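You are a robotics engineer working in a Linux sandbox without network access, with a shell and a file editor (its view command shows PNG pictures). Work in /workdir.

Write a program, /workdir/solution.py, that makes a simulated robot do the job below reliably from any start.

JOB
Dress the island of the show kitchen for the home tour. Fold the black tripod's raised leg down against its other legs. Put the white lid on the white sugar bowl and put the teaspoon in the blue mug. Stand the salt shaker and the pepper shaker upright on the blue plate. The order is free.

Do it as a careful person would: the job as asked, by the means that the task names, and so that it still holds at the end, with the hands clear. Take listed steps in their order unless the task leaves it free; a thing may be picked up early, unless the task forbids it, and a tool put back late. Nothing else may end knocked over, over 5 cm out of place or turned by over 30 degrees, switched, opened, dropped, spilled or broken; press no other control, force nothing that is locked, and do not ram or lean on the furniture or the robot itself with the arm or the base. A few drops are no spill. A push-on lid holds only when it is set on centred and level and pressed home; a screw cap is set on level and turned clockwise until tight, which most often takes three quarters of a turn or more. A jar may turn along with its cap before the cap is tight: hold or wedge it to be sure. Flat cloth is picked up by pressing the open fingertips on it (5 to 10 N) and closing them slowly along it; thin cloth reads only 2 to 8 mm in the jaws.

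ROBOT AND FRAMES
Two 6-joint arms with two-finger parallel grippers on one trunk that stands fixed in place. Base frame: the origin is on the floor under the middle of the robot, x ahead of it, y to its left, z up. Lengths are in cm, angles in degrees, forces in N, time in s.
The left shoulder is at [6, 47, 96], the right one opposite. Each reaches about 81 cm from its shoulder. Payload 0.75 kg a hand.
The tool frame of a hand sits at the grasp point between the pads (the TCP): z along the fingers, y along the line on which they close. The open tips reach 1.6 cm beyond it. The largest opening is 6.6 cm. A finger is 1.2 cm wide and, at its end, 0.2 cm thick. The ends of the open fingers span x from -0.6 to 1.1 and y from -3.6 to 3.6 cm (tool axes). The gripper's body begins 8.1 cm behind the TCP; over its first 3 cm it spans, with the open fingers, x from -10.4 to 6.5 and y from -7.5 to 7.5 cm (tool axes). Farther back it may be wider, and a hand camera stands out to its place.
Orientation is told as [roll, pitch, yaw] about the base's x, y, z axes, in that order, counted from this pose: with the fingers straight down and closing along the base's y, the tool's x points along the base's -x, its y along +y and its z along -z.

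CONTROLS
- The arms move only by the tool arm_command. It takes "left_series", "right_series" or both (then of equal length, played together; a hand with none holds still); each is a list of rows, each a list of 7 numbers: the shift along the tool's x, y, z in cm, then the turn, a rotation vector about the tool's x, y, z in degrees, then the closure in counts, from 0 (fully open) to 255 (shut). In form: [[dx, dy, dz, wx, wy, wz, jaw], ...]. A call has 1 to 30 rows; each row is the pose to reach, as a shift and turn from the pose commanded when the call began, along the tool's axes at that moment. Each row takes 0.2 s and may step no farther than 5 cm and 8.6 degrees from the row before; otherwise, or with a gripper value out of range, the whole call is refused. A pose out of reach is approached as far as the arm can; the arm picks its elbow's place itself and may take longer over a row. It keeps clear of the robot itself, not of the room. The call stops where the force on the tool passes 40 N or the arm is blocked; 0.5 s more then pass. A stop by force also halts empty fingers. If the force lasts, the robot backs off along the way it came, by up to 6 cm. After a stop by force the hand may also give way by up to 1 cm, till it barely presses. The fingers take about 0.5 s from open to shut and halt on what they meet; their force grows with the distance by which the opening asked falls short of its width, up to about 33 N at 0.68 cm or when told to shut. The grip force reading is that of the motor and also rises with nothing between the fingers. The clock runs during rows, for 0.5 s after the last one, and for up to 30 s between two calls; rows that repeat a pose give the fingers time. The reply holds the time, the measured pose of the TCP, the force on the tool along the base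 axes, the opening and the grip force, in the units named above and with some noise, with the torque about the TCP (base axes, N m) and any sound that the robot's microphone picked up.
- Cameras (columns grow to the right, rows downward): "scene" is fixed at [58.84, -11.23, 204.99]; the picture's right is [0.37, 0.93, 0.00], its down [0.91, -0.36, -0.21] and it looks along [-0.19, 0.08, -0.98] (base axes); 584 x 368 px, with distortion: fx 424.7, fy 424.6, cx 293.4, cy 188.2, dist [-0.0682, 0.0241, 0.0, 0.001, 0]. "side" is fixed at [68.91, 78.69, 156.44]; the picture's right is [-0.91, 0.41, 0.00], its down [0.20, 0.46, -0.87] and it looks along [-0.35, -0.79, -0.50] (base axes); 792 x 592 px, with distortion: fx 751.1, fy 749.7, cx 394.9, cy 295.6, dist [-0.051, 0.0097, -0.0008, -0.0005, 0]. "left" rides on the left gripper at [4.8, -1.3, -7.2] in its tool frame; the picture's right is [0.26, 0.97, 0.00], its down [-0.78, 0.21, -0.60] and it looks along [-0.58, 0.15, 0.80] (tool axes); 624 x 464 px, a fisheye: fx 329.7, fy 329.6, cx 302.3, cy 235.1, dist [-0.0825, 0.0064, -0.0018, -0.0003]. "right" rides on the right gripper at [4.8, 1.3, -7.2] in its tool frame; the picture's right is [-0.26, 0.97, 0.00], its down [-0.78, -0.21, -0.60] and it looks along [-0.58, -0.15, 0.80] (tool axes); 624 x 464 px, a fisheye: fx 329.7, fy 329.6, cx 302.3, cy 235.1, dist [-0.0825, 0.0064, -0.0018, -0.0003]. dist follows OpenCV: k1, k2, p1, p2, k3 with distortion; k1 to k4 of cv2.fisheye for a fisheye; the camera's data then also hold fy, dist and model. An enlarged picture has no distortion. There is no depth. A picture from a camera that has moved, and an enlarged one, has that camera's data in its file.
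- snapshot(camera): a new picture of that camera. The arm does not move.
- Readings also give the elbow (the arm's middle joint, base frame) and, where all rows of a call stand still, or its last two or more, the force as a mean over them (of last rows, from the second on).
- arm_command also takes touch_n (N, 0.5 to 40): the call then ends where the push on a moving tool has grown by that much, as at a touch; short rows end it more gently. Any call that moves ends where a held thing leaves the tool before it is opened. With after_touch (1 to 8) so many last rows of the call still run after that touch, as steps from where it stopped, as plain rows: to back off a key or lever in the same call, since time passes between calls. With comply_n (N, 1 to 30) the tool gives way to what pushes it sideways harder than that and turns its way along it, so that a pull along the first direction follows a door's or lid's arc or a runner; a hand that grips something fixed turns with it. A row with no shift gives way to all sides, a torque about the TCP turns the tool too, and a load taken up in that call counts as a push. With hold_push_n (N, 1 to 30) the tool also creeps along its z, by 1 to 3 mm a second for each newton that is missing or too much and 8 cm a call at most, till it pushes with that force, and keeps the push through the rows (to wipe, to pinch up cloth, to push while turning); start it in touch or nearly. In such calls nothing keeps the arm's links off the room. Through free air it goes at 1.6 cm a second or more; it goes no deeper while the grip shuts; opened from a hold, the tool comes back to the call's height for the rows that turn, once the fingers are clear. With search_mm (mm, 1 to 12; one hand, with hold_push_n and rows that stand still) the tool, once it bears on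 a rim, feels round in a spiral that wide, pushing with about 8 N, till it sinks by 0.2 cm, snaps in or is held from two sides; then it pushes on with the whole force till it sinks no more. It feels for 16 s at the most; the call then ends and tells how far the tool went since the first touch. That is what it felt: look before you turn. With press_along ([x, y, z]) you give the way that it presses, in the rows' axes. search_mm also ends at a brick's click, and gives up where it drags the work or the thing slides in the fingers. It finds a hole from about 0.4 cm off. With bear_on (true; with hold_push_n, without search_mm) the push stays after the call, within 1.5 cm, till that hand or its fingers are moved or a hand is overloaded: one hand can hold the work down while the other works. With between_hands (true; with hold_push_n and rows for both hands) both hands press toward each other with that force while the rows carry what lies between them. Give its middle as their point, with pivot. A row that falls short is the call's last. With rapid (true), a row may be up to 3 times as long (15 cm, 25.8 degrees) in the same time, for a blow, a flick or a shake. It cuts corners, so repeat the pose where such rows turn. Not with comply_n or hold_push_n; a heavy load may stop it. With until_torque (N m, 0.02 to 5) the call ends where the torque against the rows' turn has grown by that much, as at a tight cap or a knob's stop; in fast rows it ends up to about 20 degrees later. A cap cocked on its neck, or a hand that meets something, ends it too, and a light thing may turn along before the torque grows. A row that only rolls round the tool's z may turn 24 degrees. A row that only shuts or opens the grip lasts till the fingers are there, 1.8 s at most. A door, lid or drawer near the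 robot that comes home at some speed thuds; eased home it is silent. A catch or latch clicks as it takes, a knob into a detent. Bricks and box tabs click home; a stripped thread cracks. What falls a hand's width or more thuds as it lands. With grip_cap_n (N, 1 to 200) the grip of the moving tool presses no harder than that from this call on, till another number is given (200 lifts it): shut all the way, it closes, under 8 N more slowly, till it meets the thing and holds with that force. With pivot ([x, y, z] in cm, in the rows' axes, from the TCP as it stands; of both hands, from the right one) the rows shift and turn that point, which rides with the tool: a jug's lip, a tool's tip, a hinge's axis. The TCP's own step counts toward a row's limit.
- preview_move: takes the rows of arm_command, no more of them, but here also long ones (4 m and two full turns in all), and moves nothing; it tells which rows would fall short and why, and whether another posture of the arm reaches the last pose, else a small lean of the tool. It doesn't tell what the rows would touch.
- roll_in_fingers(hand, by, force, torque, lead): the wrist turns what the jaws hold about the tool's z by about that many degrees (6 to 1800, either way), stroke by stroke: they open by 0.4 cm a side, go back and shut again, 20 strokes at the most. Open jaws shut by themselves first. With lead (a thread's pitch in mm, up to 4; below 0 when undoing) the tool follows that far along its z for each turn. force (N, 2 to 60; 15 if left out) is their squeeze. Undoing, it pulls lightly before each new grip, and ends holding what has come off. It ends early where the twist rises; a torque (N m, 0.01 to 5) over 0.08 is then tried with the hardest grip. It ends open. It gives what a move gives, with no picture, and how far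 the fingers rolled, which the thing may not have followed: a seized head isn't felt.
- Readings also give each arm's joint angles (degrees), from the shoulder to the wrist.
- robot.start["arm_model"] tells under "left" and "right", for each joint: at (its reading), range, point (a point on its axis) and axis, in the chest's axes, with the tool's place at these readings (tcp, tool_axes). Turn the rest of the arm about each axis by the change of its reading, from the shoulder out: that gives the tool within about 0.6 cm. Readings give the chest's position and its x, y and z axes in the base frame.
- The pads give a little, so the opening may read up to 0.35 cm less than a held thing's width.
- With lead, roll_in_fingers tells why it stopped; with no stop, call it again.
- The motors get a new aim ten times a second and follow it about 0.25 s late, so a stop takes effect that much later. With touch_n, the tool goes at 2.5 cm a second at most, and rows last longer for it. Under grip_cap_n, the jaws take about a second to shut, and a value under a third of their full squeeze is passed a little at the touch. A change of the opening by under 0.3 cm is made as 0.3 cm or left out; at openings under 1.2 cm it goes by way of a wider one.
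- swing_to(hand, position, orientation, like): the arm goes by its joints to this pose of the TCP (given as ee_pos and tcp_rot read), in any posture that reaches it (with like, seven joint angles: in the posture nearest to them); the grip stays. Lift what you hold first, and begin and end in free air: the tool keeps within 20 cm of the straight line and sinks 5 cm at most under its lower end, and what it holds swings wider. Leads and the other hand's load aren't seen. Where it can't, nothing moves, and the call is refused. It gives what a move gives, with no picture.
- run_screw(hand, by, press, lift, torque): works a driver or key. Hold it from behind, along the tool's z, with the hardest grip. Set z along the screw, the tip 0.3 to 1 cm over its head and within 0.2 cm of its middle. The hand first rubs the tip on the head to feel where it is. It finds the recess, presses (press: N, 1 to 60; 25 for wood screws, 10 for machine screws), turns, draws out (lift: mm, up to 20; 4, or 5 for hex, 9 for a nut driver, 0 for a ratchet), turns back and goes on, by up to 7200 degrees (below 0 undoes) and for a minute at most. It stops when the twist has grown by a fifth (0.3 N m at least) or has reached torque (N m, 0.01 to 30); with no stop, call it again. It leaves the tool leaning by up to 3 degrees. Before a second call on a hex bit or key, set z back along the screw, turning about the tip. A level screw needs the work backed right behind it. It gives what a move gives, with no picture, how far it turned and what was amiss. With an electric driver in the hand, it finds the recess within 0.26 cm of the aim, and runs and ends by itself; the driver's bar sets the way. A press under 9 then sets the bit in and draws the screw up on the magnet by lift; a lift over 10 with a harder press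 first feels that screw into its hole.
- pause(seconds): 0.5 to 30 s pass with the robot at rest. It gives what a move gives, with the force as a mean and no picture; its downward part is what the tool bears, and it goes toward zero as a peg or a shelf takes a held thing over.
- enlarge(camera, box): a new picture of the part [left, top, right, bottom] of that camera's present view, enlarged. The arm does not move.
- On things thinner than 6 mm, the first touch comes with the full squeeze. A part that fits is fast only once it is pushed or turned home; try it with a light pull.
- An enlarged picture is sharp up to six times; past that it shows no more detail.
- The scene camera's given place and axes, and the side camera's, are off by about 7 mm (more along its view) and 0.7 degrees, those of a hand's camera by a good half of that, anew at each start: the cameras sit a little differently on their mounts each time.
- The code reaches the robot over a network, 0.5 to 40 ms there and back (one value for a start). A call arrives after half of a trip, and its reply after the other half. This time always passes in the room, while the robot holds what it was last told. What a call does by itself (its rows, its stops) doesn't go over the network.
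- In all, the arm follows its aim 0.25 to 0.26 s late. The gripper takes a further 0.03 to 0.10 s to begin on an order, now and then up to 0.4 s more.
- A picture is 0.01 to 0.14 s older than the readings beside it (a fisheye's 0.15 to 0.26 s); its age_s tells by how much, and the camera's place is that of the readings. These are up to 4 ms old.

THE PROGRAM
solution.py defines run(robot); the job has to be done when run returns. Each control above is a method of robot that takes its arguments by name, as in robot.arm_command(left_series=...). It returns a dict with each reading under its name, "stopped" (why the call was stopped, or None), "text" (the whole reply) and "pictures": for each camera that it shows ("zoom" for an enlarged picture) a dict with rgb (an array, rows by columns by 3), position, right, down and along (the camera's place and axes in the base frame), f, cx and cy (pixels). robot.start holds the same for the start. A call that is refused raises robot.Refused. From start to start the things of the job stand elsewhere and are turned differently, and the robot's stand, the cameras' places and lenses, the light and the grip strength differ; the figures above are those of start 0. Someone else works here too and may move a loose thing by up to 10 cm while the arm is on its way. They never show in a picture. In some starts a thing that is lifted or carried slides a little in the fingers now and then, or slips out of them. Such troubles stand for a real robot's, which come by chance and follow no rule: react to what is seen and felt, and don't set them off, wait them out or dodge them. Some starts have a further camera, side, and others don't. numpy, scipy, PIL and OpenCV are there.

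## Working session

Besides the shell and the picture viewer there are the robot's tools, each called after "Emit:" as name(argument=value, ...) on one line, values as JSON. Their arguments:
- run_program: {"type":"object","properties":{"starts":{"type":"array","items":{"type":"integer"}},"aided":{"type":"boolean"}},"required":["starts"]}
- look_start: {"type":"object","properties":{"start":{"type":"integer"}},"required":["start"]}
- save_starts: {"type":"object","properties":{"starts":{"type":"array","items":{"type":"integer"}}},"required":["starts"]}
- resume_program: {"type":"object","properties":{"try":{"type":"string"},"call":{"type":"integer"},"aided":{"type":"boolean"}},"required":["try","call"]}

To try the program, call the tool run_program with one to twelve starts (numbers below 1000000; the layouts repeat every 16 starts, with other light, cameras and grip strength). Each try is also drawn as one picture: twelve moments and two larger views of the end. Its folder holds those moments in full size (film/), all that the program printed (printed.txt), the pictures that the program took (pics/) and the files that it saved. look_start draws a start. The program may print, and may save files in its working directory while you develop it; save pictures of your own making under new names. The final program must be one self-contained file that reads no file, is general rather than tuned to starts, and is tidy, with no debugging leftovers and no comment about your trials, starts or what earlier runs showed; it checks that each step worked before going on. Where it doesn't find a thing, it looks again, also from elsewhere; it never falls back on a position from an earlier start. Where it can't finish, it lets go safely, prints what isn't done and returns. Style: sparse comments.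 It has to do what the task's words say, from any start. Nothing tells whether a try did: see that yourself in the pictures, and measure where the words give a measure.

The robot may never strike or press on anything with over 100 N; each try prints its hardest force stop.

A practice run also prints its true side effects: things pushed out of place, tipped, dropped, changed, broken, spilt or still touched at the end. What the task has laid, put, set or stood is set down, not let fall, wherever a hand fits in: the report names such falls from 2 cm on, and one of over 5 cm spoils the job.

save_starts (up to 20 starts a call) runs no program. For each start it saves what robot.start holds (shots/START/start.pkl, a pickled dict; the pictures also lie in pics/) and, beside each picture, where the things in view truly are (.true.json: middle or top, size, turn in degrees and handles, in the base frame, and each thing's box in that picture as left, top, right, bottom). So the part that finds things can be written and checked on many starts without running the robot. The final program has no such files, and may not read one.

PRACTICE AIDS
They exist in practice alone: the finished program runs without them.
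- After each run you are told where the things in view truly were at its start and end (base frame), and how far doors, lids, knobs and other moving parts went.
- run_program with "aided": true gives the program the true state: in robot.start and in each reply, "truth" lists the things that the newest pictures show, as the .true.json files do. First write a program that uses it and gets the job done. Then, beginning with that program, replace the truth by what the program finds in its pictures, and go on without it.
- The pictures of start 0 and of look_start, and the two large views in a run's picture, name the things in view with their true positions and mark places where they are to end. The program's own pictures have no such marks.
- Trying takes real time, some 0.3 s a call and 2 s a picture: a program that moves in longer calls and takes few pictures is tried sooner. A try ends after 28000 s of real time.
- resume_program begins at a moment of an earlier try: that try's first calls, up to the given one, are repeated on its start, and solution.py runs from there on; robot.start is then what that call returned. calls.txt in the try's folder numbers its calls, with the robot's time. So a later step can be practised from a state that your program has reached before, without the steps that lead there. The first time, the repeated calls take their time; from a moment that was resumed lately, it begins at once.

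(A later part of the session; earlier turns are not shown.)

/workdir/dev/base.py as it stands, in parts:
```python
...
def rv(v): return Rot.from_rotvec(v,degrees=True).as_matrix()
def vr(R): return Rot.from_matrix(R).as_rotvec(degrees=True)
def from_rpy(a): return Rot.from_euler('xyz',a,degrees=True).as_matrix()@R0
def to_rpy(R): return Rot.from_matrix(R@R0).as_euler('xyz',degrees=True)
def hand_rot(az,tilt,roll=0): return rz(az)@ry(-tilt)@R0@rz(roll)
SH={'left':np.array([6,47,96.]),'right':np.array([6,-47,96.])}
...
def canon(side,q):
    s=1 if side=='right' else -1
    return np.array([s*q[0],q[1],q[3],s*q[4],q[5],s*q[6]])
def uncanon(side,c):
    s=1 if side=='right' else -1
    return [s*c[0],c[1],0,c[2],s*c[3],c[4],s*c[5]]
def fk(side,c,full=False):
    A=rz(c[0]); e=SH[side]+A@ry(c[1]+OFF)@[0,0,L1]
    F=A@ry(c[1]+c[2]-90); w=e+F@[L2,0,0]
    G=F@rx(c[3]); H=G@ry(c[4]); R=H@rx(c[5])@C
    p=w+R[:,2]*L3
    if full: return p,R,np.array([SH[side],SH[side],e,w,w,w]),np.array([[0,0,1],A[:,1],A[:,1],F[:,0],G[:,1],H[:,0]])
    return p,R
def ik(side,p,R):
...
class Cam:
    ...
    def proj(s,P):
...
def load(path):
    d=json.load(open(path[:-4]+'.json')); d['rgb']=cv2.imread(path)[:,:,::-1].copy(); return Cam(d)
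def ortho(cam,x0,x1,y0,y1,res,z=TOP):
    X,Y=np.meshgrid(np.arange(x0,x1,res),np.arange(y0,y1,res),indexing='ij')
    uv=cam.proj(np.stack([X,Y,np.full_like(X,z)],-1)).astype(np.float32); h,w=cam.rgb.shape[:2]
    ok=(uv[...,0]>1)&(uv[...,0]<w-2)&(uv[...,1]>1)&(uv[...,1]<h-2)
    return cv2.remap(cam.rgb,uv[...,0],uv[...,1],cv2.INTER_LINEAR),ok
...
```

View /workdir/dev/map.png

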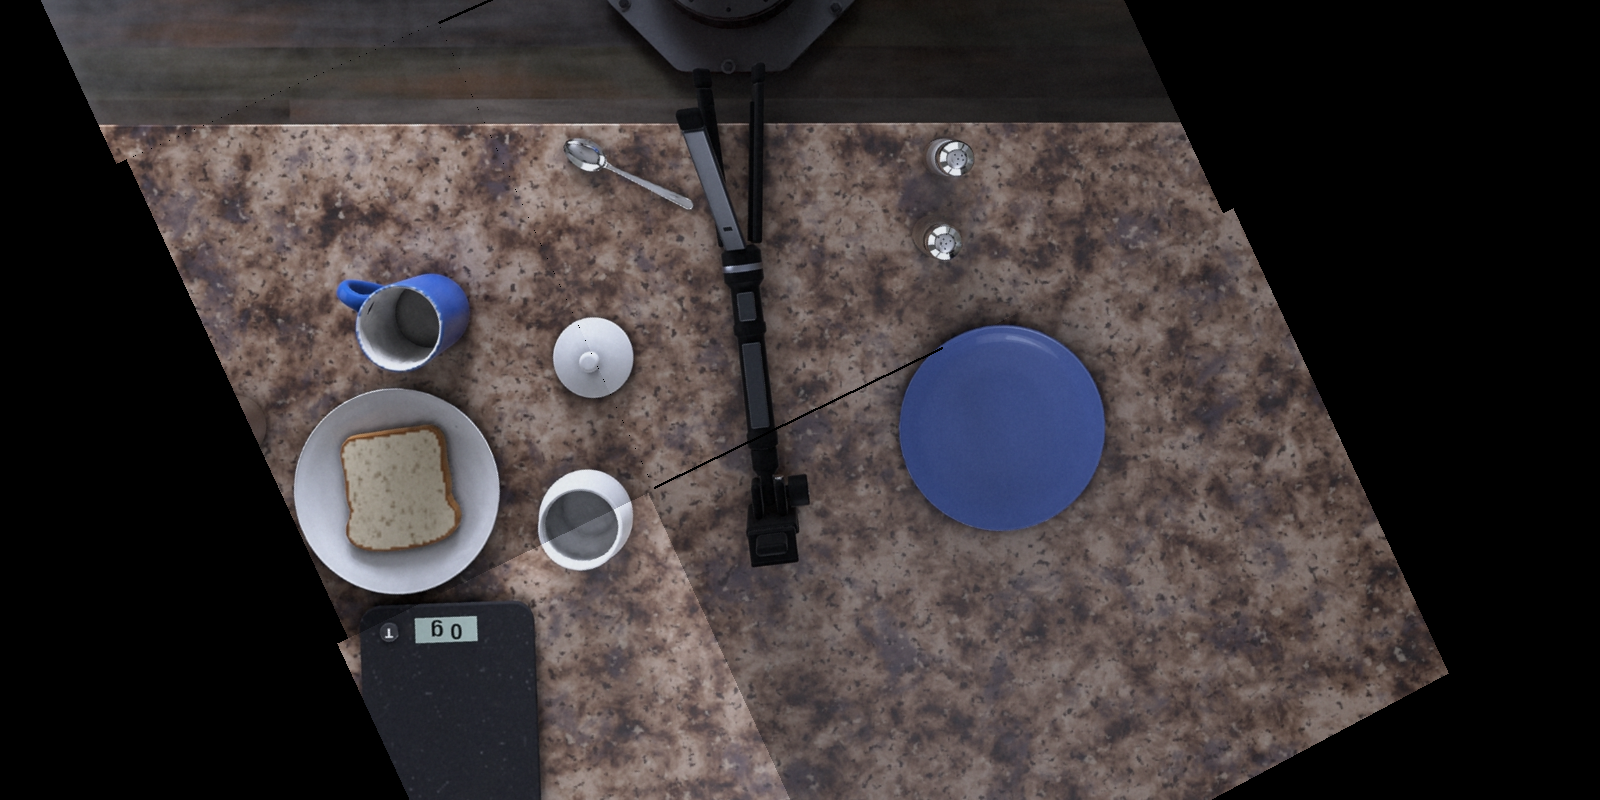

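View /workdir/dev/m.png

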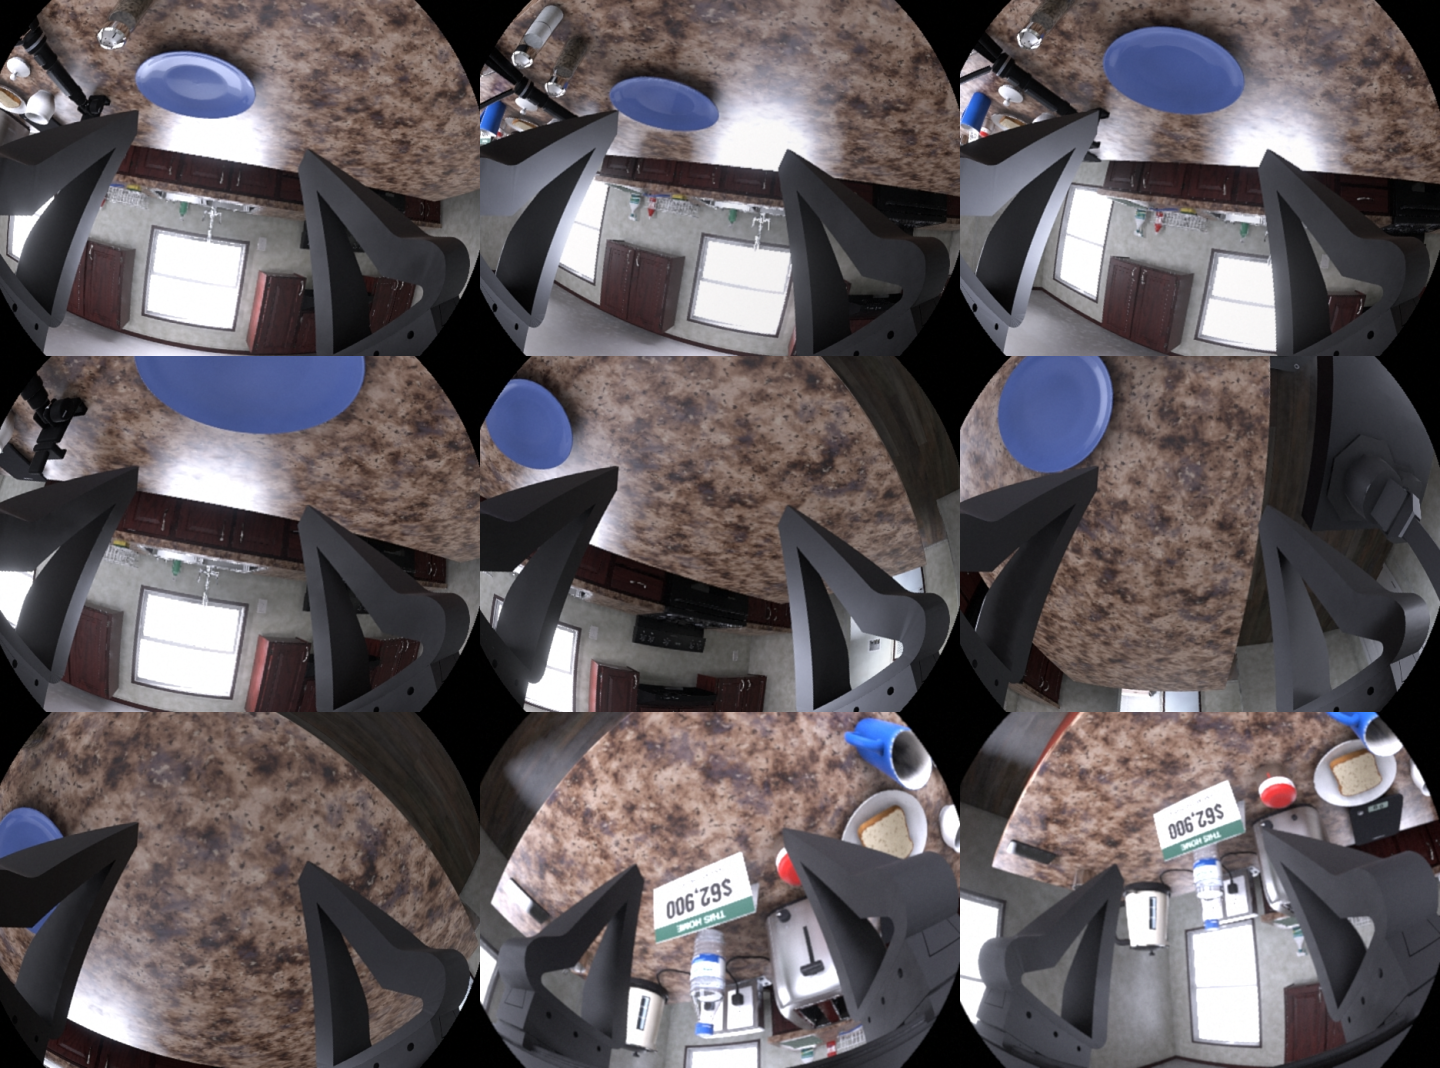

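```bash
cd /workdir; cat > dev/reg.py <<'E'
import sys; sys.path.insert(0,'/workdir/dev')
from base import *
from scipy.optimize import least_squares
import copy,time
X0,X1,Y0,Y1,RES=20,100,-70,90,0.1
def band(rgb,ok,s0,s1):
    g=np.log(cv2.cvtColor(rgb,cv2.COLOR_RGB2GRAY).astype(np.float32)+12); m=ok.astype(np.float32)
    b=lambda a,s: cv2.GaussianBlur(a,(0,0),s)
    return (b(g*m,s0)/(b(m,s0)+1e-6)-b(g*m,s1)/(b(m,s1)+1e-6))*m
def mkmap(tiles):
    F=np.zeros((800,1600),np.float32); K=np.zeros((800,1600),bool); G=F.copy()
    for t in tiles:
        o,ok=ortho(Cam(t),X0,X1,Y0,Y1,RES); F[ok]=band(o,ok,1.2,8)[ok]; G[ok]=band(o,ok,2.5,16)[ok]; K|=ok
    return F,G[::2,::2].copy(),K
def match(cam,ref,res,s0,s1,half,search,step,mincos=0.3,thr=0.55):
    R=int(round(min(45,(cam.p[2]-TOP)/mincos)/res)); i0=int((cam.p[0]-X0)/res); j0=int((cam.p[1]-Y0)/res)
    a,b,c,d=max(i0-R,0),min(i0+R,ref.shape[0]),max(j0-R,0),min(j0+R,ref.shape[1])
    o,ok=ortho(cam,X0+a*res,X0+(b-.5)*res,Y0+c*res,Y0+(d-.5)*res,res)
    ok&=o.max(2)>25
    B=band(o,ok,s0,s1); full=cv2.boxFilter(ok.astype(np.float32),-1,(2*half+1,)*2)>0.97
    src=[];dst=[];sc=[]
    for i in range(half,B.shape[0]-half,step):
        for j in range(half,B.shape[1]-half,step):
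            I,J=i+a,j+c; m=half+search
            if not full[i,j] or np.hypot(I-i0,J-j0)>R or I<m or J<m or I+m>=ref.shape[0] or J+m>=ref.shape[1]: continue
            T=B[i-half:i+half+1,j-half:j+half+1]
            if T.std()<0.015: continue
            r=cv2.matchTemplate(ref[I-m:I+m+1,J-m:J+m+1],T,cv2.TM_CCOEFF_NORMED); _,v,_,(x,y)=cv2.minMaxLoc(r)
            if v<thr or min(x,y)==0 or max(x,y)==2*search: continue
            dx=.5*(r[y,x-1]-r[y,x+1])/(r[y,x-1]-2*v+r[y,x+1]-1e-9); dy=.5*(r[y-1,x]-r[y+1,x])/(r[y-1,x]-2*v+r[y+1,x]-1e-9)
            src.append([X0+I*res,Y0+J*res,TOP]); dst.append([X0+(I+y+dy-search)*res,Y0+(J+x+dx-search)*res,TOP]); sc.append(v)
    if not src: return np.zeros((0,3)),np.zeros((0,3))
    d=(np.array(src)-cam.p)@cam.R
    return d/np.linalg.norm(d,axis=1)[:,None],np.array(dst)
def moved(cam,x):
    c=copy.copy(cam); c.p=cam.p+x[:3]; c.R=rv(x[3:])@cam.R; return c
def solve(cam,d,P,scales):
    def res(x,s):
        D=d@(rv(x[3:])@cam.R).T; p=cam.p+x[:3]; Q=p+D*((TOP-p[2])/np.minimum(D[:,2],-.05))[:,None]
        return (Q-P)[:,:2]
    x=np.zeros(6)
    for s in scales:
        for it in range(4):
            r=res(x,s); w=1/(1+(r**2).sum(1)/s**2); J=np.stack([(res(x+np.eye(6)[k]*1e-3,s)-r)/1e-3 for k in range(6)],-1)
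            Jw=(J*w[:,None,None]).reshape(-1,6); x=x-np.linalg.solve(Jw.T@Jw+np.eye(6)*1e-3,Jw.T@(r*w[:,None]).ravel())
    e=np.linalg.norm(res(x,s),axis=1)
    return moved(cam,x),e
def register(cam,M):
    F,G,K=M
    d,P=match(cam,G,0.2,1.25,8,14,28,14)
    if len(d)<8: return None
    cam,e=solve(cam,d,P,[3,1.5,.7,.3])
    for search in(10,4):
        d,P=match(cam,F,0.1,1.2,8,15,search,20)
        if len(d)<8: return None
        cam,e=solve(cam,d,P,[.3,.1,.06])
    k=e<0.15
    return cam,d[k],P[k],e[k],len(e)
if __name__=='__main__':
  for run in sys.argv[1:]:
    D=pickle.load(open(run+'/data.pkl','rb')); M=mkmap(D['tiles']); out=[]
    for l in D['log']:
        c=Cam(l['pic']); t=time.time(); r=register(c,M)
        if r is None: print('fail'); continue
        s=l['side']; T=from_rpy(l['r'][s+'_tcp_rot']); p=np.array(l['r'][s+'_ee_pos']); dR=r[0].R@c.R.T
        print(s[0],len(r[1]),r[4],'%.3f'%np.sqrt((r[3]**2).mean()),'dcam',r[0].p-c.p,'dtcp',r[0].p+dR@(p-c.p)-p,'rot',vr(dR),'%.2f'%(time.time()-t))
        out.append(dict(side=s,r=l['r'],cp=c.p,cR=c.R,p=r[0].p,R=r[0].R,d=r[1],P=r[2]))
    pickle.dump(out,open(run+'/reg.pkl','wb'))
E
python3 dev/reg.py runs/003_start7; python3 dev/reg.py runs/003_start9 | tail -22
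```

```text
l 212 218 0.037 dcam [-0.15  0.24  0.17] dtcp [-0.14  0.23  0.2 ] rot [ 0.65 -0.16 -0.27] 0.54
l 257 266 0.036 dcam [-0.45  0.4   0.03] dtcp [-0.44  0.41  0.05] rot [ 0.59  0.27 -0.46] 0.74
l 196 218 0.044 dcam [ 0.21 -0.65  0.11] dtcp [ 0.19 -0.68  0.16] rot [-0.01 -0.52 -0.41] 0.50
l 188 193 0.043 dcam [-0.3   0.43  0.12] dtcp [-0.29  0.42  0.15] rot [ 0.8   0.18 -0.27] 0.58
l 194 202 0.041 dcam [-0.05  0.1   0.08] dtcp [-0.06  0.06  0.07] rot [ 0.86 -0.18 -0.51] 0.49
l 263 273 0.040 dcam [ 0.36 -0.17  0.07] dtcp [ 0.35 -0.2   0.09] rot [ 0.56 -0.41 -0.39] 0.56
l 281 293 0.039 dcam [ 0.05 -0.1   0.04] dtcp [ 0.04 -0.12  0.04] rot [ 0.51 -0.36 -0.52] 0.55
l 442 459 0.035 dcam [-0.65 -0.58 -0.28] dtcp [-0.64 -0.54 -0.26] rot [ 0.44  0.09 -0.44] 0.79
l 256 268 0.045 dcam [ 0.14 -0.    0.06] dtcp [ 0.12 -0.04  0.06] rot [ 0.71 -0.31 -0.51] 0.56
l 369 387 0.039 dcam [ 0.11 -0.12 -0.05] dtcp [ 0.08 -0.16 -0.05] rot [ 0.01 -0.07 -0.61] 0.73
l 249 265 0.037 dcam [-0.09  0.25  0.12] dtcp [-0.07  0.23  0.14] rot [ 0.66 -0.08 -0.33] 0.60
l 136 143 0.040 dcam [-0.71  0.41  0.04] dtcp [-0.7   0.43  0.06] rot [ 0.59  0.35 -0.5 ] 0.67
l 319 329 0.038 dcam [0.12 0.19 0.07] dtcp [0.13 0.17 0.1 ] rot [ 0.7  -0.1  -0.29] 0.61
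l 297 309 0.038 dcam [-0.07  0.31  0.07] dtcp [-0.07  0.3   0.07] rot [ 0.64 -0.   -0.48] 0.77
l 279 289 0.029 dcam [-0.36  0.31  0.11] dtcp [-0.36  0.31  0.12] rot [ 0.5   0.06 -0.48] 0.77
l 288 299 0.042 dcam [-0.01  0.2   0.01] dtcp [-0.01  0.18  0.02] rot [ 0.5  -0.11 -0.54] 0.79
l 139 144 0.031 dcam [-0.54  0.4   0.09] dtcp [-0.53  0.42  0.12] rot [ 0.74  0.24 -0.35] 0.61
l 175 184 0.039 dcam [-0.15 -0.86  0.08] dtcp [-0.21 -0.85  0.09] rot [-0.08  0.15 -0.6 ] 0.59
l 195 211 0.045 dcam [ 0.08 -0.2  -0.27] dtcp [ 0.09 -0.2  -0.23] rot [ 0.61 -0.36 -0.33] 0.61
l 236 249 0.040 dcam [-0.1   0.31  0.01] dtcp [-0.09  0.29  0.02] rot [ 0.66 -0.03 -0.52] 0.73
l 257 278 0.036 dcam [-1.   -0.04  0.08] dtcp [-0.98 -0.02  0.1 ] rot [ 0.18  0.26 -0.53] 0.80
l 341 351 0.032 dcam [-0.38  0.35  0.03] dtcp [-0.38  0.35  0.03] rot [ 0.45  0.09 -0.57] 0.81
l 231 243 0.036 dcam [-0.61 -0.17 -0.32] dtcp [-0.6  -0.13 -0.29] rot [ 0.59  0.07 -0.33] 0.65
l 351 357 0.033 dcam [ 0.25 -0.32  0.27] dtcp [ 0.21 -0.32  0.24] rot [ 0.4  -0.01 -0.58] 0.69
l 269 273 0.030 dcam [-0.55  0.39 -0.06] dtcp [-0.55  0.39 -0.06] rot [ 0.29  0.15 -0.62] 0.78
l 224 235 0.037 dcam [-0.37  0.25  0.05] dtcp [-0.36  0.23  0.07] rot [ 0.39  0.02 -0.5 ] 0.62
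r 71 144 0.091 dcam [ 0.32 -3.18  0.42] dtcp [ 0.03 -3.21  0.07] rot [-2.07  1.34  1.68] 0.62
r 67 73 0.041 dcam [-1.03 -1.3   0.63] dtcp [-1.04 -1.39  0.67] rot [-4.    1.44  1.34] 0.44
r 89 97 0.042 dcam [-0.61 -0.75  1.09] dtcp [-0.72 -1.02  1.13] rot [-3.41  1.71  1.57] 0.60
r 299 355 0.046 dcam [-0.54 -0.59  0.57] dtcp [-0.18 -1.13  0.71] rot [-4.02 -2.19  1.81] 0.76
r 217 238 0.044 dcam [-0.11 -1.68  1.21] dtcp [-0.22 -2.1   0.79] rot [-4.17 -0.74  1.81] 0.64
r 190 208 0.035 dcam [-0.9  -1.82  0.91] dtcp [-1.09 -1.92  0.64] rot [-3.51  1.17  2.05] 0.63
r 22 47 0.088 dcam [3.34 1.25 4.3 ] dtcp [2.61 0.66 3.83] rot [-5.73  8.77 -2.07] 0.46
r 212 239 0.034 dcam [-0.36 -2.09  1.16] dtcp [-0.59 -2.33  0.81] rot [-3.61  0.23  2.23] 0.67
r 4 17 0.065 dcam [ 0.58 -4.55  2.45] dtcp [ 0.93 -4.06  2.5 ] rot [-6.49  4.03  5.78] 0.26
r 225 265 0.052 dcam [-0.88 -1.39  0.68] dtcp [-0.85 -1.58  0.59] rot [-3.81 -1.27  1.18] 0.54
r 205 226 0.051 dcam [-0.37 -1.79  0.84] dtcp [-0.49 -2.02  0.47] rot [-3.6  -0.83  1.64] 0.58
r 108 111 0.036 dcam [ 0.22 -0.45  0.79] dtcp [ 0.   -0.96  1.13] rot [-4.02  2.64  1.42] 0.44
r 267 292 0.050 dcam [-0.96 -1.23  0.57] dtcp [-0.88 -1.34  0.74] rot [-4.04 -1.71  1.  ] 0.52
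r 188 200 0.038 dcam [-0.13 -1.78  0.81] dtcp [-0.72 -2.08  0.46] rot [-3.    2.89  2.63] 0.60
l 477 488 0.038 dcam [0.64 0.1  0.47] dtcp [ 0.52 -0.31  0.28] rot [-4.38  0.31  2.14] 0.65
l 333 343 0.048 dcam [ 0.21 -0.2   0.23] dtcp [ 0.37 -0.47  0.56] rot [-5.12 -0.18  2.36] 0.54
l 327 336 0.036 dcam [-0.05  0.62 -0.14] dtcp [0.07 0.04 0.3 ] rot [-4.75  0.23  1.62] 0.55
l 308 318 0.037 dcam [ 0.53 -0.09  0.38] dtcp [ 0.43 -0.02  0.17] rot [-5.27  1.22  2.95] 0.49
l 444 449 0.029 dcam [0.71 0.02 0.22] dtcp [ 0.51 -0.11 -0.24] rot [-5.07 -0.13  2.21] 0.66
l 329 344 0.050 dcam [ 0.19 -0.04 -0.14] dtcp [ 0.31 -0.24  0.16] rot [-5.43 -0.22  2.15] 0.82
l 187 195 0.042 dcam [-0.01  0.05  0.79] dtcp [ 0.13 -0.01  1.23] rot [-4.67  2.69  1.91] 0.51
l 315 326 0.040 dcam [-0.08  0.32  0.08] dtcp [-0.11 -0.17  0.41] rot [-4.08  1.48  1.86] 0.81
r 251 282 0.039 dcam [ 0.27 -0.4  -0.12] dtcp [ 0.3  -0.77 -0.04] rot [-1.88 -0.47 -1.54] 0.83
r 275 294 0.031 dcam [ 0.44 -0.76  0.08] dtcp [ 0.47 -1.04  0.14] rot [-1.5  -0.42 -1.25] 0.66
r 362 396 0.040 dcam [ 0.37 -0.39 -0.02] dtcp [ 0.49 -0.76  0.03] rot [-1.55 -0.75 -1.83] 0.88
r 280 294 0.031 dcam [ 0.34 -0.54  0.11] dtcp [ 0.3  -0.94  0.16] rot [-2.07 -0.01 -1.57] 0.52
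r 202 229 0.038 dcam [0.65 0.18 0.48] dtcp [0.87 0.1  0.39] rot [-0.83 -0.75 -1.23] 0.40
r 163 182 0.040 dcam [ 0.93 -0.57  0.29] dtcp [ 1.05 -0.75  0.16] rot [-1.32 -0.14 -1.  ] 0.40
r 37 106 0.074 dcam [ 1.79 -3.18 -0.19] dtcp [ 1.52 -3.17 -0.52] rot [ 1.19  2.94 -0.88] 0.48
r 243 250 0.032 dcam [ 0.63 -0.42 -0.14] dtcp [ 0.72 -0.54 -0.12] rot [-0.82 -0.78 -0.73] 0.38
r 393 424 0.038 dcam [ 0.34 -0.34  0.  ] dtcp [ 0.44 -0.73  0.02] rot [-1.73 -0.52 -1.96] 0.62
r 231 234 0.031 dcam [ 0.39 -0.72  0.32] dtcp [ 0.23 -1.08  0.26] rot [-1.95  1.05 -1.41] 0.38
r 327 358 0.043 dcam [ 0.47 -0.57  0.24] dtcp [ 0.55 -0.95  0.18] rot [-1.93 -0.12 -1.74] 0.58
r 40 133 0.094 dcam [ 0.53 -1.95 -0.21] dtcp [ 0.56 -2.06 -0.3 ] rot [ 0.44  1.22 -1.41] 0.44
r 267 284 0.036 dcam [0.87 0.23 0.25] dtcp [0.96 0.09 0.05] rot [-1.65  0.21 -0.9 ] 0.52
r 335 353 0.027 dcam [ 0.45 -0.52  0.02] dtcp [ 0.5  -0.78  0.2 ] rot [-1.14 -1.17 -1.34] 0.50
```

```bash
cd /workdir; cat > dev/fit1.py <<'E'
import sys; sys.path.insert(0,'/workdir/dev')
from base import *
from scipy.optimize import least_squares
def torque(side,c):
    p,R,P,A=fk(side,c,True); w=P[3]; e=P[2]
    pts=[((SH[side]+e)/2,0.8,1),((e+w)/2,0.8,2),(w+R[:,2]*8,0.9,5)]
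    return np.array([sum(m*A[j]@np.cross(x-P[j],[0,0,-9.81])/100 for x,m,k in pts if k>=j) for j in range(6)])
for run in sys.argv[1:]:
    O=[o for o in pickle.load(open(run+'/reg.pkl','rb')) if len(o['d'])>100]
    Tc={}
    for s in('left','right'):
        L=[o for o in O if o['side']==s]
        Rs=[from_rpy(o['r'][s+'_tcp_rot']) for o in L]
        Tc[s]=(np.mean([R.T@(o['cp']-o['r'][s+'_ee_pos']) for R,o in zip(Rs,L)],0),Rot.from_matrix([R.T@o['cR'] for R,o in zip(Rs,L)]).mean().as_matrix()); print(s,Tc[s][0],Tc[s][1].T.ravel())
    for o in O:
        s=o['side']; R=o['cR']@Tc[s][1].T; p=o['cp']-R@Tc[s][0]; o['c']=ik(s,p,R); o['tau']=torque(s,o['c'])
        _,_,P,A=fk(s,o['c'],True); F=np.array(o['r'][s+'_mean force']); M=np.array(o['r'][s+'_moment'])
        o['fr']=np.array([A[j]@(np.cross(p-P[j],F)/100+M) for j in range(6)])
    def res(x,show=False):
        out=[]
        for o in O:
            s=o['side']; a=x[7:31] if s=='left' else x[31:55]
            p,R=fk(s,o['c']+a[:6]+a[6:12]*o['tau']+a[18:24]*np.sign(o['fr'])*use)
            cp=p+R@(Tc[s][0]+a[12:15]); cR=R@rv(a[15:18])@Tc[s][1]
            G=rv([0,0,x[5]]); O0=np.array([50,0,TOP])
            cp=O0+G@(cp-O0)*(1+x[6]/100+x[3]/100*(cp[0]-50)/50+x[4]/100*cp[1]/50)+[x[0],x[1],0]; cR=G@cR
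            out.append(np.r_[(o['p']-cp)/0.05,vr(o['R']@cR.T)/0.15])
        if show: return np.array(out)*np.r_[[.05]*3,[.15]*3]
        pr=np.r_[[1.5,1.5,1,1,1,1,1],np.tile(np.r_[[3]*6,[1]*6,[.4]*3,[.5]*3,[.5]*6],2)]
        return np.r_[np.ravel(out),x/pr]
    for use in(0,1):
        x=least_squares(res,np.zeros(55),loss='soft_l1',f_scale=2).x; r=res(x,True)
        print(run,'use',use,'G',x[:7]); 
        for a in(x[7:31],x[31:55]): print(' off',a[:6],'flex',a[6:12],'mount',a[12:18],'play',a[18:])
        for s in('left','right'): print(' rms',s,np.sqrt((r[[o['side']==s for o in O]]**2).mean(0)))
E
python3 dev/fit1.py runs/003_start7 runs/003_start9
```

```text
left [ 4.84 -1.29 -7.18] [ 0.26  0.97  0.   -0.78  0.2  -0.6  -0.58  0.15  0.8 ]
right [ 4.84  1.27 -7.29] [-0.26  0.97 -0.   -0.78 -0.21 -0.6  -0.58 -0.15  0.8 ]
runs/003_start7 use 0 G [ 0.11 -0.43  0.   -0.04 -0.02  0.51  1.07]
 off [-0.43 -0.19 -0.65  0.13  0.38  0.75] flex [ 0.    0.02  0.13  0.11 -0.35  0.  ] mount [-0.18  0.54  0.42 -0.19 -0.08 -0.03] play [-0. -0.  0. -0. -0.  0.]
 off [ 0.83 -0.21 -0.5  -3.24  1.96 -1.53] flex [ 0.    0.07  0.12  0.01 -0.07 -0.  ] mount [ 0.49  0.26 -0.84 -0.03 -0.21 -0.06] play [0. 0. 0. 0. 0. 0.]
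 rms left [0.02 0.02 0.03 0.11 0.06 0.03]
 rms right [0.03 0.03 0.05 0.09 0.1  0.05]
runs/003_start7 use 1 G [ 0.12 -0.44  0.   -0.   -0.04  0.5   1.06]
 off [-0.42 -0.22 -0.71  0.14  0.42  0.75] flex [ 0.    0.02  0.15  0.09 -0.43  0.  ] mount [-0.18  0.55  0.42 -0.18 -0.11 -0.03] play [ 0.01 -0.    0.02 -0.06 -0.04 -0.01]
 off [ 0.84 -0.17 -0.57 -3.24  1.96 -1.54] flex [-0.    0.06  0.13  0.03  0.02  0.  ] mount [ 0.5   0.25 -0.83 -0.03 -0.22 -0.06] play [-0.01  0.06 -0.08 -0.04  0.1  -0.  ]
 rms left [0.02 0.02 0.03 0.09 0.04 0.02]
 rms right [0.03 0.03 0.04 0.08 0.09 0.05]
left [ 4.85 -1.26 -7.19] [ 0.26  0.97 -0.   -0.78  0.21 -0.6  -0.58  0.15  0.8 ]
right [ 4.81  1.27 -7.28] [-0.26  0.97 -0.   -0.78 -0.21 -0.6  -0.58 -0.15  0.8 ]
runs/003_start9 use 0 G [ 0.61  0.36 -0.   -0.28 -0.29  0.27  0.86]
 off [ 1.29  0.17 -0.26 -4.49  0.01 -1.68] flex [ 0.   -0.03  0.02  0.1   0.1  -0.  ] mount [-0.1  -0.3   0.08  0.18 -0.29 -0.  ] play [-0.  0. -0.  0.  0.  0.]
 off [ 0.45 -0.15  0.28 -2.26  0.66  1.4 ] flex [ 0.    0.01 -0.03  0.4   0.13 -0.  ] mount [ 0.22 -0.33  0.18 -0.07 -0.17  0.08] play [0. 0. 0. 0. 0. 0.]
 rms left [0.03 0.04 0.05 0.06 0.07 0.08]
 rms right [0.06 0.03 0.06 0.1  0.04 0.05]
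runs/003_start9 use 1 G [ 0.63  0.34  0.   -0.26 -0.24  0.25  0.88]
 off [ 1.28  0.16 -0.24 -4.5  -0.04 -1.7 ] flex [ 0.   -0.04  0.04  0.08  0.06 -0.  ] mount [-0.1  -0.3   0.08  0.17 -0.28 -0.01] play [-0.    0.    0.06  0.01 -0.    0.03]
 off [ 0.48 -0.09 -0.1  -2.26  0.61  1.41] flex [-0.    0.    0.08  0.34  0.1  -0.  ] mount [ 0.23 -0.33  0.16 -0.05 -0.14  0.09] play [-0.01  0.    0.04 -0.01  0.04 -0.01]
 rms left [0.03 0.03 0.04 0.06 0.06 0.08]
 rms right [0.05 0.03 0.06 0.09 0.05 0.05]
```

```bash
cd /workdir; cat > dev/fit2.py <<'E'
import sys; sys.path.insert(0,'/workdir/dev')
from base import *
def torque(side,c):
    p,R,P,A=fk(side,c,True); w=P[3]; e=P[2]
    pts=[((SH[side]+e)/2,0.8,1),((e+w)/2,0.8,2),(w+R[:,2]*8,0.9,5)]
    return np.array([sum(m*A[j]@np.cross(x-P[j],[0,0,-9.81])/100 for x,m,k in pts if k>=j) for j in range(6)])
for run in sys.argv[1:]:
    D=pickle.load(open(run+'/data.pkl','rb'))
    for s in('left','right'):
        L=[l for l in D['log'] if l['side']==s]
        cmd=np.array([ik(s,l['p'],l['R']) for l in L]); q=np.array([canon(s,l['r'][s+'_joint angles']) for l in L]); tau=np.array([torque(s,c) for c in q])
        fr=[]
        for l,c in zip(L,q):
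            p,_,P,A=fk(s,c,True); F=np.array(l['r'][s+'_mean force']); M=np.array(l['r'][s+'_moment']); fr.append([A[j]@(np.cross(p-P[j],F)/100+M) for j in range(6)])
        fr=np.array(fr)[1:]
        e=(cmd-q)[1:]; d=np.diff(cmd,axis=0); tau=tau[1:]
        for j in range(6):
            k=abs(d[:,j])>3; A=np.c_[np.sign(d[:,j]),tau[:,j],abs(tau[:,j])*np.sign(d[:,j]),np.ones(len(d))][k]
            A=A[:,[0,1]]
            x=np.linalg.lstsq(A,e[k,j],rcond=None)[0]; y=np.linalg.lstsq(A,fr[k,j],rcond=None)[0]
            print(run,s,j,'err deg: band,sag',x,'rms %.2f'%np.std(A@x-e[k,j]),' torque',y,'rms %.2f'%np.std(A@y-fr[k,j]),'tau %.1f'%abs(tau[:,j]).mean())
E
python3 dev/fit2.py runs/003_start7 runs/003_start9
```

```text
runs/003_start7 left 0 err deg: band,sag [0.15 0.  ] rms 0.11  torque [-0.28  0.  ] rms 0.48 tau 0.0
runs/003_start7 left 1 err deg: band,sag [ 0.99 -0.18] rms 0.11  torque [0.28 0.13] rms 0.70 tau 4.9
runs/003_start7 left 2 err deg: band,sag [ 0.36 -0.09] rms 0.11  torque [-4.16 -0.01] rms 0.67 tau 4.0
runs/003_start7 left 3 err deg: band,sag [ 0.1  -1.09] rms 0.19  torque [ 0.09 -0.63] rms 0.23 tau 0.1
runs/003_start7 left 4 err deg: band,sag [ 0.25 -0.19] rms 0.12  torque [0.71 0.68] rms 2.71 tau 0.2
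runs/003_start7 left 5 err deg: band,sag [ 0.14 -0.  ] rms 0.18  torque [-0.01  0.  ] rms 0.05 tau 0.0
runs/003_start7 right 0 err deg: band,sag [0.19 0.  ] rms 0.09  torque [-0.43  0.  ] rms 0.63 tau 0.0
runs/003_start7 right 1 err deg: band,sag [ 0.86 -0.18] rms 0.12  torque [1.25 0.15] rms 0.38 tau 4.5
runs/003_start7 right 2 err deg: band,sag [ 0.4  -0.08] rms 0.20  torque [-4.96  0.04] rms 0.96 tau 3.9
runs/003_start7 right 3 err deg: band,sag [ 0.12 -0.35] rms 0.12  torque [-0.14 -1.43] rms 0.33 tau 0.1
runs/003_start7 right 4 err deg: band,sag [ 0.17 -0.64] rms 0.19  torque [ 1.43 -0.44] rms 2.90 tau 0.3
runs/003_start7 right 5 err deg: band,sag [ 0.13 -0.  ] rms 0.13  torque [-0.02  0.  ] rms 0.03 tau 0.0
runs/003_start9 left 0 err deg: band,sag [0.12 0.  ] rms 0.08  torque [-0.24  0.  ] rms 0.68 tau 0.0
runs/003_start9 left 1 err deg: band,sag [ 1.03 -0.18] rms 0.15  torque [0.66 0.17] rms 1.00 tau 5.5
runs/003_start9 left 2 err deg: band,sag [ 0.48 -0.11] rms 0.18  torque [-4.97  0.02] rms 0.86 tau 4.0
runs/003_start9 left 3 err deg: band,sag [ 0.16 -1.14] rms 0.15  torque [-0.09  0.01] rms 0.31 tau 0.1
runs/003_start9 left 4 err deg: band,sag [ 0.21 -0.22] rms 0.18  torque [0.95 1.27] rms 3.20 tau 0.3
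runs/003_start9 left 5 err deg: band,sag [0.26 0.  ] rms 0.17  torque [-0.02 -0.  ] rms 0.05 tau 0.0
runs/003_start9 right 0 err deg: band,sag [0.17 0.  ] rms 0.04  torque [-0.28  0.  ] rms 0.51 tau 0.0
runs/003_start9 right 1 err deg: band,sag [ 0.96 -0.18] rms 0.12  torque [1.01 0.11] rms 0.91 tau 5.6
runs/003_start9 right 2 err deg: band,sag [ 0.38 -0.1 ] rms 0.19  torque [-4.53 -0.01] rms 1.24 tau 3.8
runs/003_start9 right 3 err deg: band,sag [ 0.08 -0.81] rms 0.16  torque [-0.01 -0.63] rms 0.19 tau 0.1
runs/003_start9 right 4 err deg: band,sag [ 0.29 -0.19] rms 0.13  torque [1.26 0.26] rms 3.13 tau 0.2
runs/003_start9 right 5 err deg: band,sag [ 0.13 -0.  ] rms 0.15  torque [-0.02  0.  ] rms 0.04 tau 0.0
```

```bash
cd /workdir; cat > solution.py <<'E'
import sys; sys.path.insert(0,'/workdir/dev')
from base import *
def torque(side,c):
    p,R,P,A=fk(side,c,True); w=P[3]; e=P[2]
    pts=[((SH[side]+e)/2,0.8,1),((e+w)/2,0.8,2),(w+R[:,2]*8,0.9,5)]
    return np.array([sum(m*A[j]@np.cross(x-P[j],[0,0,-9.81])/100 for x,m,k in pts if k>=j) for j in range(6)])
BAND=np.array([.16,.97,.4,.1,.22,.14]); SAG=np.array([0,.18,.095,.5,.3,0])
def run(robot):
    side='left'; log=[]
    st={}
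    def read(r):
        st['p']=np.array(r[side+'_ee_pos']); st['R']=from_rpy(r[side+'_tcp_rot']); st['q']=ik(side,st['p'],st['R']); st['r']=r
    def swing(p,R):
        c=ik(side,p,R); st['cmd']=(np.array(p,float),R)
        read(robot.swing_to(hand=side,position=list(map(float,p)),orientation=list(map(float,to_rpy(R))),like=list(map(float,uncanon(side,c)))))
    def send(qs,jaw=0,**kw):
        p0,Rc=st['cmd']; rows=[]
        for q in qs:
            p,R=fk(side,q); rows.append([*map(float,Rc.T@(p-p0)),*map(float,vr(Rc.T@R)),jaw])
        st['cmd']=(p,R); r=robot.arm_command(**{side+'_series':rows},**kw); read(r); return r
    def line(p,R,step=1.5,**kw):
        n=max(1,int(np.ceil(np.linalg.norm(p-st['p'])/step))); q=st['q']; qs=[]
        for k in range(1,n+1):
            qk=ik(side,st['p']+(p-st['p'])*k/n,R); d=np.clip((qk-q)/.05,-1,1); qs.append(qk+SAG*torque(side,qk)+BAND*d); q=qk
        q0=st['q']; r=send(qs,**kw); e1=st['p']-p; qa=st['q']
        read(robot.pause(seconds=1.0)); e2=st['p']-p; qb=st['q']
        log.append((q0,q,qs[-1],qa,qb,d))
        print('to',p,'err',e1,'later',e2,'rot',vr(st['R']@R.T),'dq',q-qb,'dir',d.round(),np.array(r[side+'_contact_force']),r['stopped'])
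    cam=Cam(robot.start['pictures']['side']); P=np.array([45,35,115.]); v=(P-cam.p)/np.linalg.norm(P-cam.p)
    shots=[]
    for name,jaw in(('y',0),('x',0),('x',255),('-x',0)):
        zt=np.array([0,0,-1.]); zt-=v*(v@zt); zt/=np.linalg.norm(zt)
        R={'y':np.c_[np.cross(-v,zt),-v,zt],'x':np.c_[v,np.cross(zt,v),zt],'-x':np.c_[-v,np.cross(zt,-v),zt]}[name]
        c=ik(side,P,R); print(name,c)
        if c is None: continue
        swing(P,R); send([c]*3,jaw); uv=cam.proj(P-zt*10)
        z=robot.enlarge(camera='side',box=[uv[0]-190,max(0,uv[1]-170),uv[0]+190,uv[1]+150])['pictures']['zoom']; shots.append((name,jaw,st['p'],st['R'],z))
    for P,R in((np.array([45,40,112.]),hand_rot(-10,10)),(np.array([68,12,108.]),hand_rot(-30,58))):
        swing(P+[-3,0,3],R)
        for d in([0,0,0],[0,0,-4],[0,0,-4.5],[0,0,-4.7],[.3,0,-4.7],[0,0,-4.7],[0,.3,-4.7],[0,0,-4.7],[0,0,-4.2],[0,0,0],[-5,0,0],[-5,5,-2],[0,0,-3]):
            line(P+d,R)
        read(robot.pause(seconds=10)); print('after 10 s',st['p']-P-d)
    line(P+[0,0,-6],R,touch_n=1); print(st['r']['text'])
    send([ik(side,*st['cmd'])]*2); print(st['p'])
    pickle.dump((shots,log),open('data.pkl','wb'))
E
```

```text
(no output)
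```

Emit:
run_program(starts=[0])

```text
start 0: the program crashed; ended at 61 s after 42 calls; force stops 0; side effects: none; picture: runs/004_start0/film.png
truly, at the start (base frame, cm): third tripod leg middle [38.1, -17.3, 102.1], turned to 45.0 degrees (shut 0.0, open 52.0); sugar bowl lid middle [36.6, -29.8, 93.3], turned 167.0 degrees; sugar bowl middle [54.8, -27.6, 94.7], turned 173.0 degrees; teaspoon middle [42.0, -42.8, 92.2], turned -65.0 degrees; mug blue top [53.1, -45.0, 92.2], turned -94.0 degrees; pepper shaker middle [38.8, 6.7, 95.9], turned -53.0 degrees; side plate top [65.4, 3.2, 92.1], turned 18.0 degrees; salt shaker middle [47.6, 23.3, 95.9], turned -103.0 degrees; second tripod leg middle [35.8, -17.8, 92.8], turned to 2.2 degrees (shut 0.0, open 52.0); first tripod leg middle [35.4, -13.5, 93.0], turned to 7.7 degrees (shut 0.0, open 52.0); phone tripod middle [54.1, -14.0, 94.8], turned 97.0 degrees; tripod extension middle [59.0, -13.5, 95.1], slid to 0.0 (shut 0.0, open 15.0); mug middle [53.0, -46.8, 96.2], turned -94.0 degrees
truly, at the end (base frame, cm): third tripod leg middle [38.1, -17.3, 102.1], turned to 45.0 degrees (shut 0.0, open 52.0); sugar bowl lid middle [36.6, -29.8, 93.3], turned 167.0 degrees; sugar bowl middle [54.8, -27.6, 94.7], turned 173.0 degrees; teaspoon middle [42.0, -42.8, 92.2], turned -65.0 degrees; mug blue top [53.1, -45.0, 92.2], turned -94.0 degrees; pepper shaker middle [38.8, 6.7, 95.9], turned -53.0 degrees; side plate top [65.4, 3.2, 92.1], turned 18.0 degrees; salt shaker middle [47.6, 23.3, 95.9], turned -103.0 degrees; side plate middle [65.4, 3.2, 92.5], turned 18.0 degrees; tripod thumb screw middle [67.7, -9.6, 95.6], turned to 0.0 degrees (shut 0.0, open 120.0); phone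 clamp jaw middle [71.3, -12.0, 99.1], slid to -0.0 (shut 0.0, open 2.8); second tripod leg middle [35.8, -17.8, 92.8], turned to 2.2 degrees (shut 0.0, open 52.0); tripod head middle [70.3, -12.2, 94.7], turned to 85.0 degrees (shut 0.0, open 85.0); first tripod leg middle [35.4, -13.5, 93.0], turned to 7.7 degrees (shut 0.0, open 52.0); tripod extension middle [59.0, -13.5, 95.1], slid to 0.0 (shut 0.0, open 15.0); phone tripod middle [54.1, -14.0, 94.8], turned 97.0 degrees
truly, parts that move: third tripod leg turns from 0 (shut) to 52 (open) degrees: 45 at the start, 45 to 45 on the way, 45 at the end; second tripod leg turns from 0 (shut) to 52 (open) degrees: 2.2 at the start, 2.2 to 2.2 on the way, 2.2 at the end; first tripod leg turns from 0 (shut) to 52 (open) degrees: 7.7 at the start, 7.7 to 7.7 on the way, 7.7 at the end; tripod extension slides from 0 (shut) to 150 (open) mm: 0 at the start, 0 to 0 on the way, 0 at the end; tripod thumb screw turns from 0 (shut) to 120 (open) degrees: 0 at the start, 0 to 0 on the way, 0 at the end; phone clamp jaw slides from 0 (shut) to 28 (open) mm: -0 at the start, -0 to -0 on the way, -0 at the end; tripod head turns from 0 (shut) to 85 (open) degrees: 85 at the start, 85 to 85 on the way, 85 at the end
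8  0.08] dir [ 1. -0. -1. -0.  1.  1.] [-13.    1.5  -9.8] None
to [ 45.   40.  107.3] err [ 0.32 -0.05 -1.44] later [ 0.3  -0.03 -1.33] rot [ 0.25  1.99 -0.02] dq [-0.09 -1.87 -0.05  0.12 -0.08 -0.11] dir [-0. -1. -1.  0. -1. -0.] [12.1 -2.6  3. ] None
to [ 45.   40.3 107.3] err [ 0.08 -0.06 -1.73] later [ 0.05 -0.04 -1.77] rot [0.43 2.46 0.1 ] dq [ 0.06 -1.73 -1.01 -0.03  0.25  0.16] dir [ 1. -1.  1.  1. -1.  1.] [17.3 -3.7  8.2] None
to [ 45.   40.  107.3] err [ 0.    0.02 -1.62] later [ 0.02  0.   -1.55] rot [0.58 2.74 0.11] dq [ 0.05 -1.86 -0.41 -0.11 -0.53  0.16] dir [-1.  1. -1.  1.  1. -1.] [-15.5   3.8  -9.4] None
to [ 45.   40.  107.8] err [ 0.05 -0.07 -2.  ] later [ 0.05 -0.05 -1.94] rot [0.27 2.69 0.17] dq [-0.04 -1.82 -1.21  0.19  0.33  0.14] dir [-0.  1. -1.  0.  1. -0.] [-16.4   2.7  -9.5] None
to [ 45.  40. 112.] err [ 0.37 -0.03 -2.  ] later [ 0.4  -0.04 -1.92] rot [0.29 2.79 0.07] dq [-0.15 -2.14 -0.78  0.22  0.11 -0.05] dir [ 0.  1. -1. -0.  1.  0.] [-17.    2.4 -12. ] None
to [ 40.  40. 112.] err [ 0.41  0.02 -1.23] later [ 0.28  0.04 -1.28] rot [0.3  2.28 0.08] dq [-0.27 -1.67 -0.45  0.19 -0.18 -0.16] dir [-1. -1.  1.  1.  1. -1.] [15.1 -2.3  7. ] None
to [ 40.  45. 110.] err [ 0.15 -0.06 -1.22] later [ 0.13 -0.05 -1.25] rot [0.17 2.1  0.07] dq [ 0.13 -1.43 -0.69 -0.1   0.02  0.19] dir [ 1. -1.  1. -1. -1.  1.] [15.5 -2.1  9. ] None
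to [ 45.  40. 109.] err [ 0.08 -0.08 -2.  ] later [ 0.12 -0.11 -1.96] rot [ 0.39  2.77 -0.21] dq [ 0.06 -1.92 -1.12  0.13  0.24 -0.15] dir [-1.  1. -1.  1.  1. -1.] [-16.4   3.9  -9.6] None
after 10 s [ 0.21 -0.17 -1.82]
Traceback (most recent call last):
  File "solution.py", line 41, in run
    line(P+d,R)
    ~~~~^^^^^^^
  File "solution.py", line 25, in line
    q0=st['q']; r=send(qs,**kw); e1=st['p']-p; qa=st['q']
                  ~~~~^^^^^^^^^
  File "solution.py", line 20, in send
    st['cmd']=(p,R); r=robot.arm_command(**{side+'_series':rows},**kw); read(r); return r
                       ~~~~~~~~~~~~~~~~~^^^^^^^^^^^^^^^^^^^^^^^^^^^^^^
Refused: row 1 steps farther than a row can; nothing moved
```

```bash
cd /workdir; sed -i 's/qk+SAG\*torque/qk-SAG*torque/; s/step=1.5/step=1.0/' solution.py
```

```text
(no output)
```

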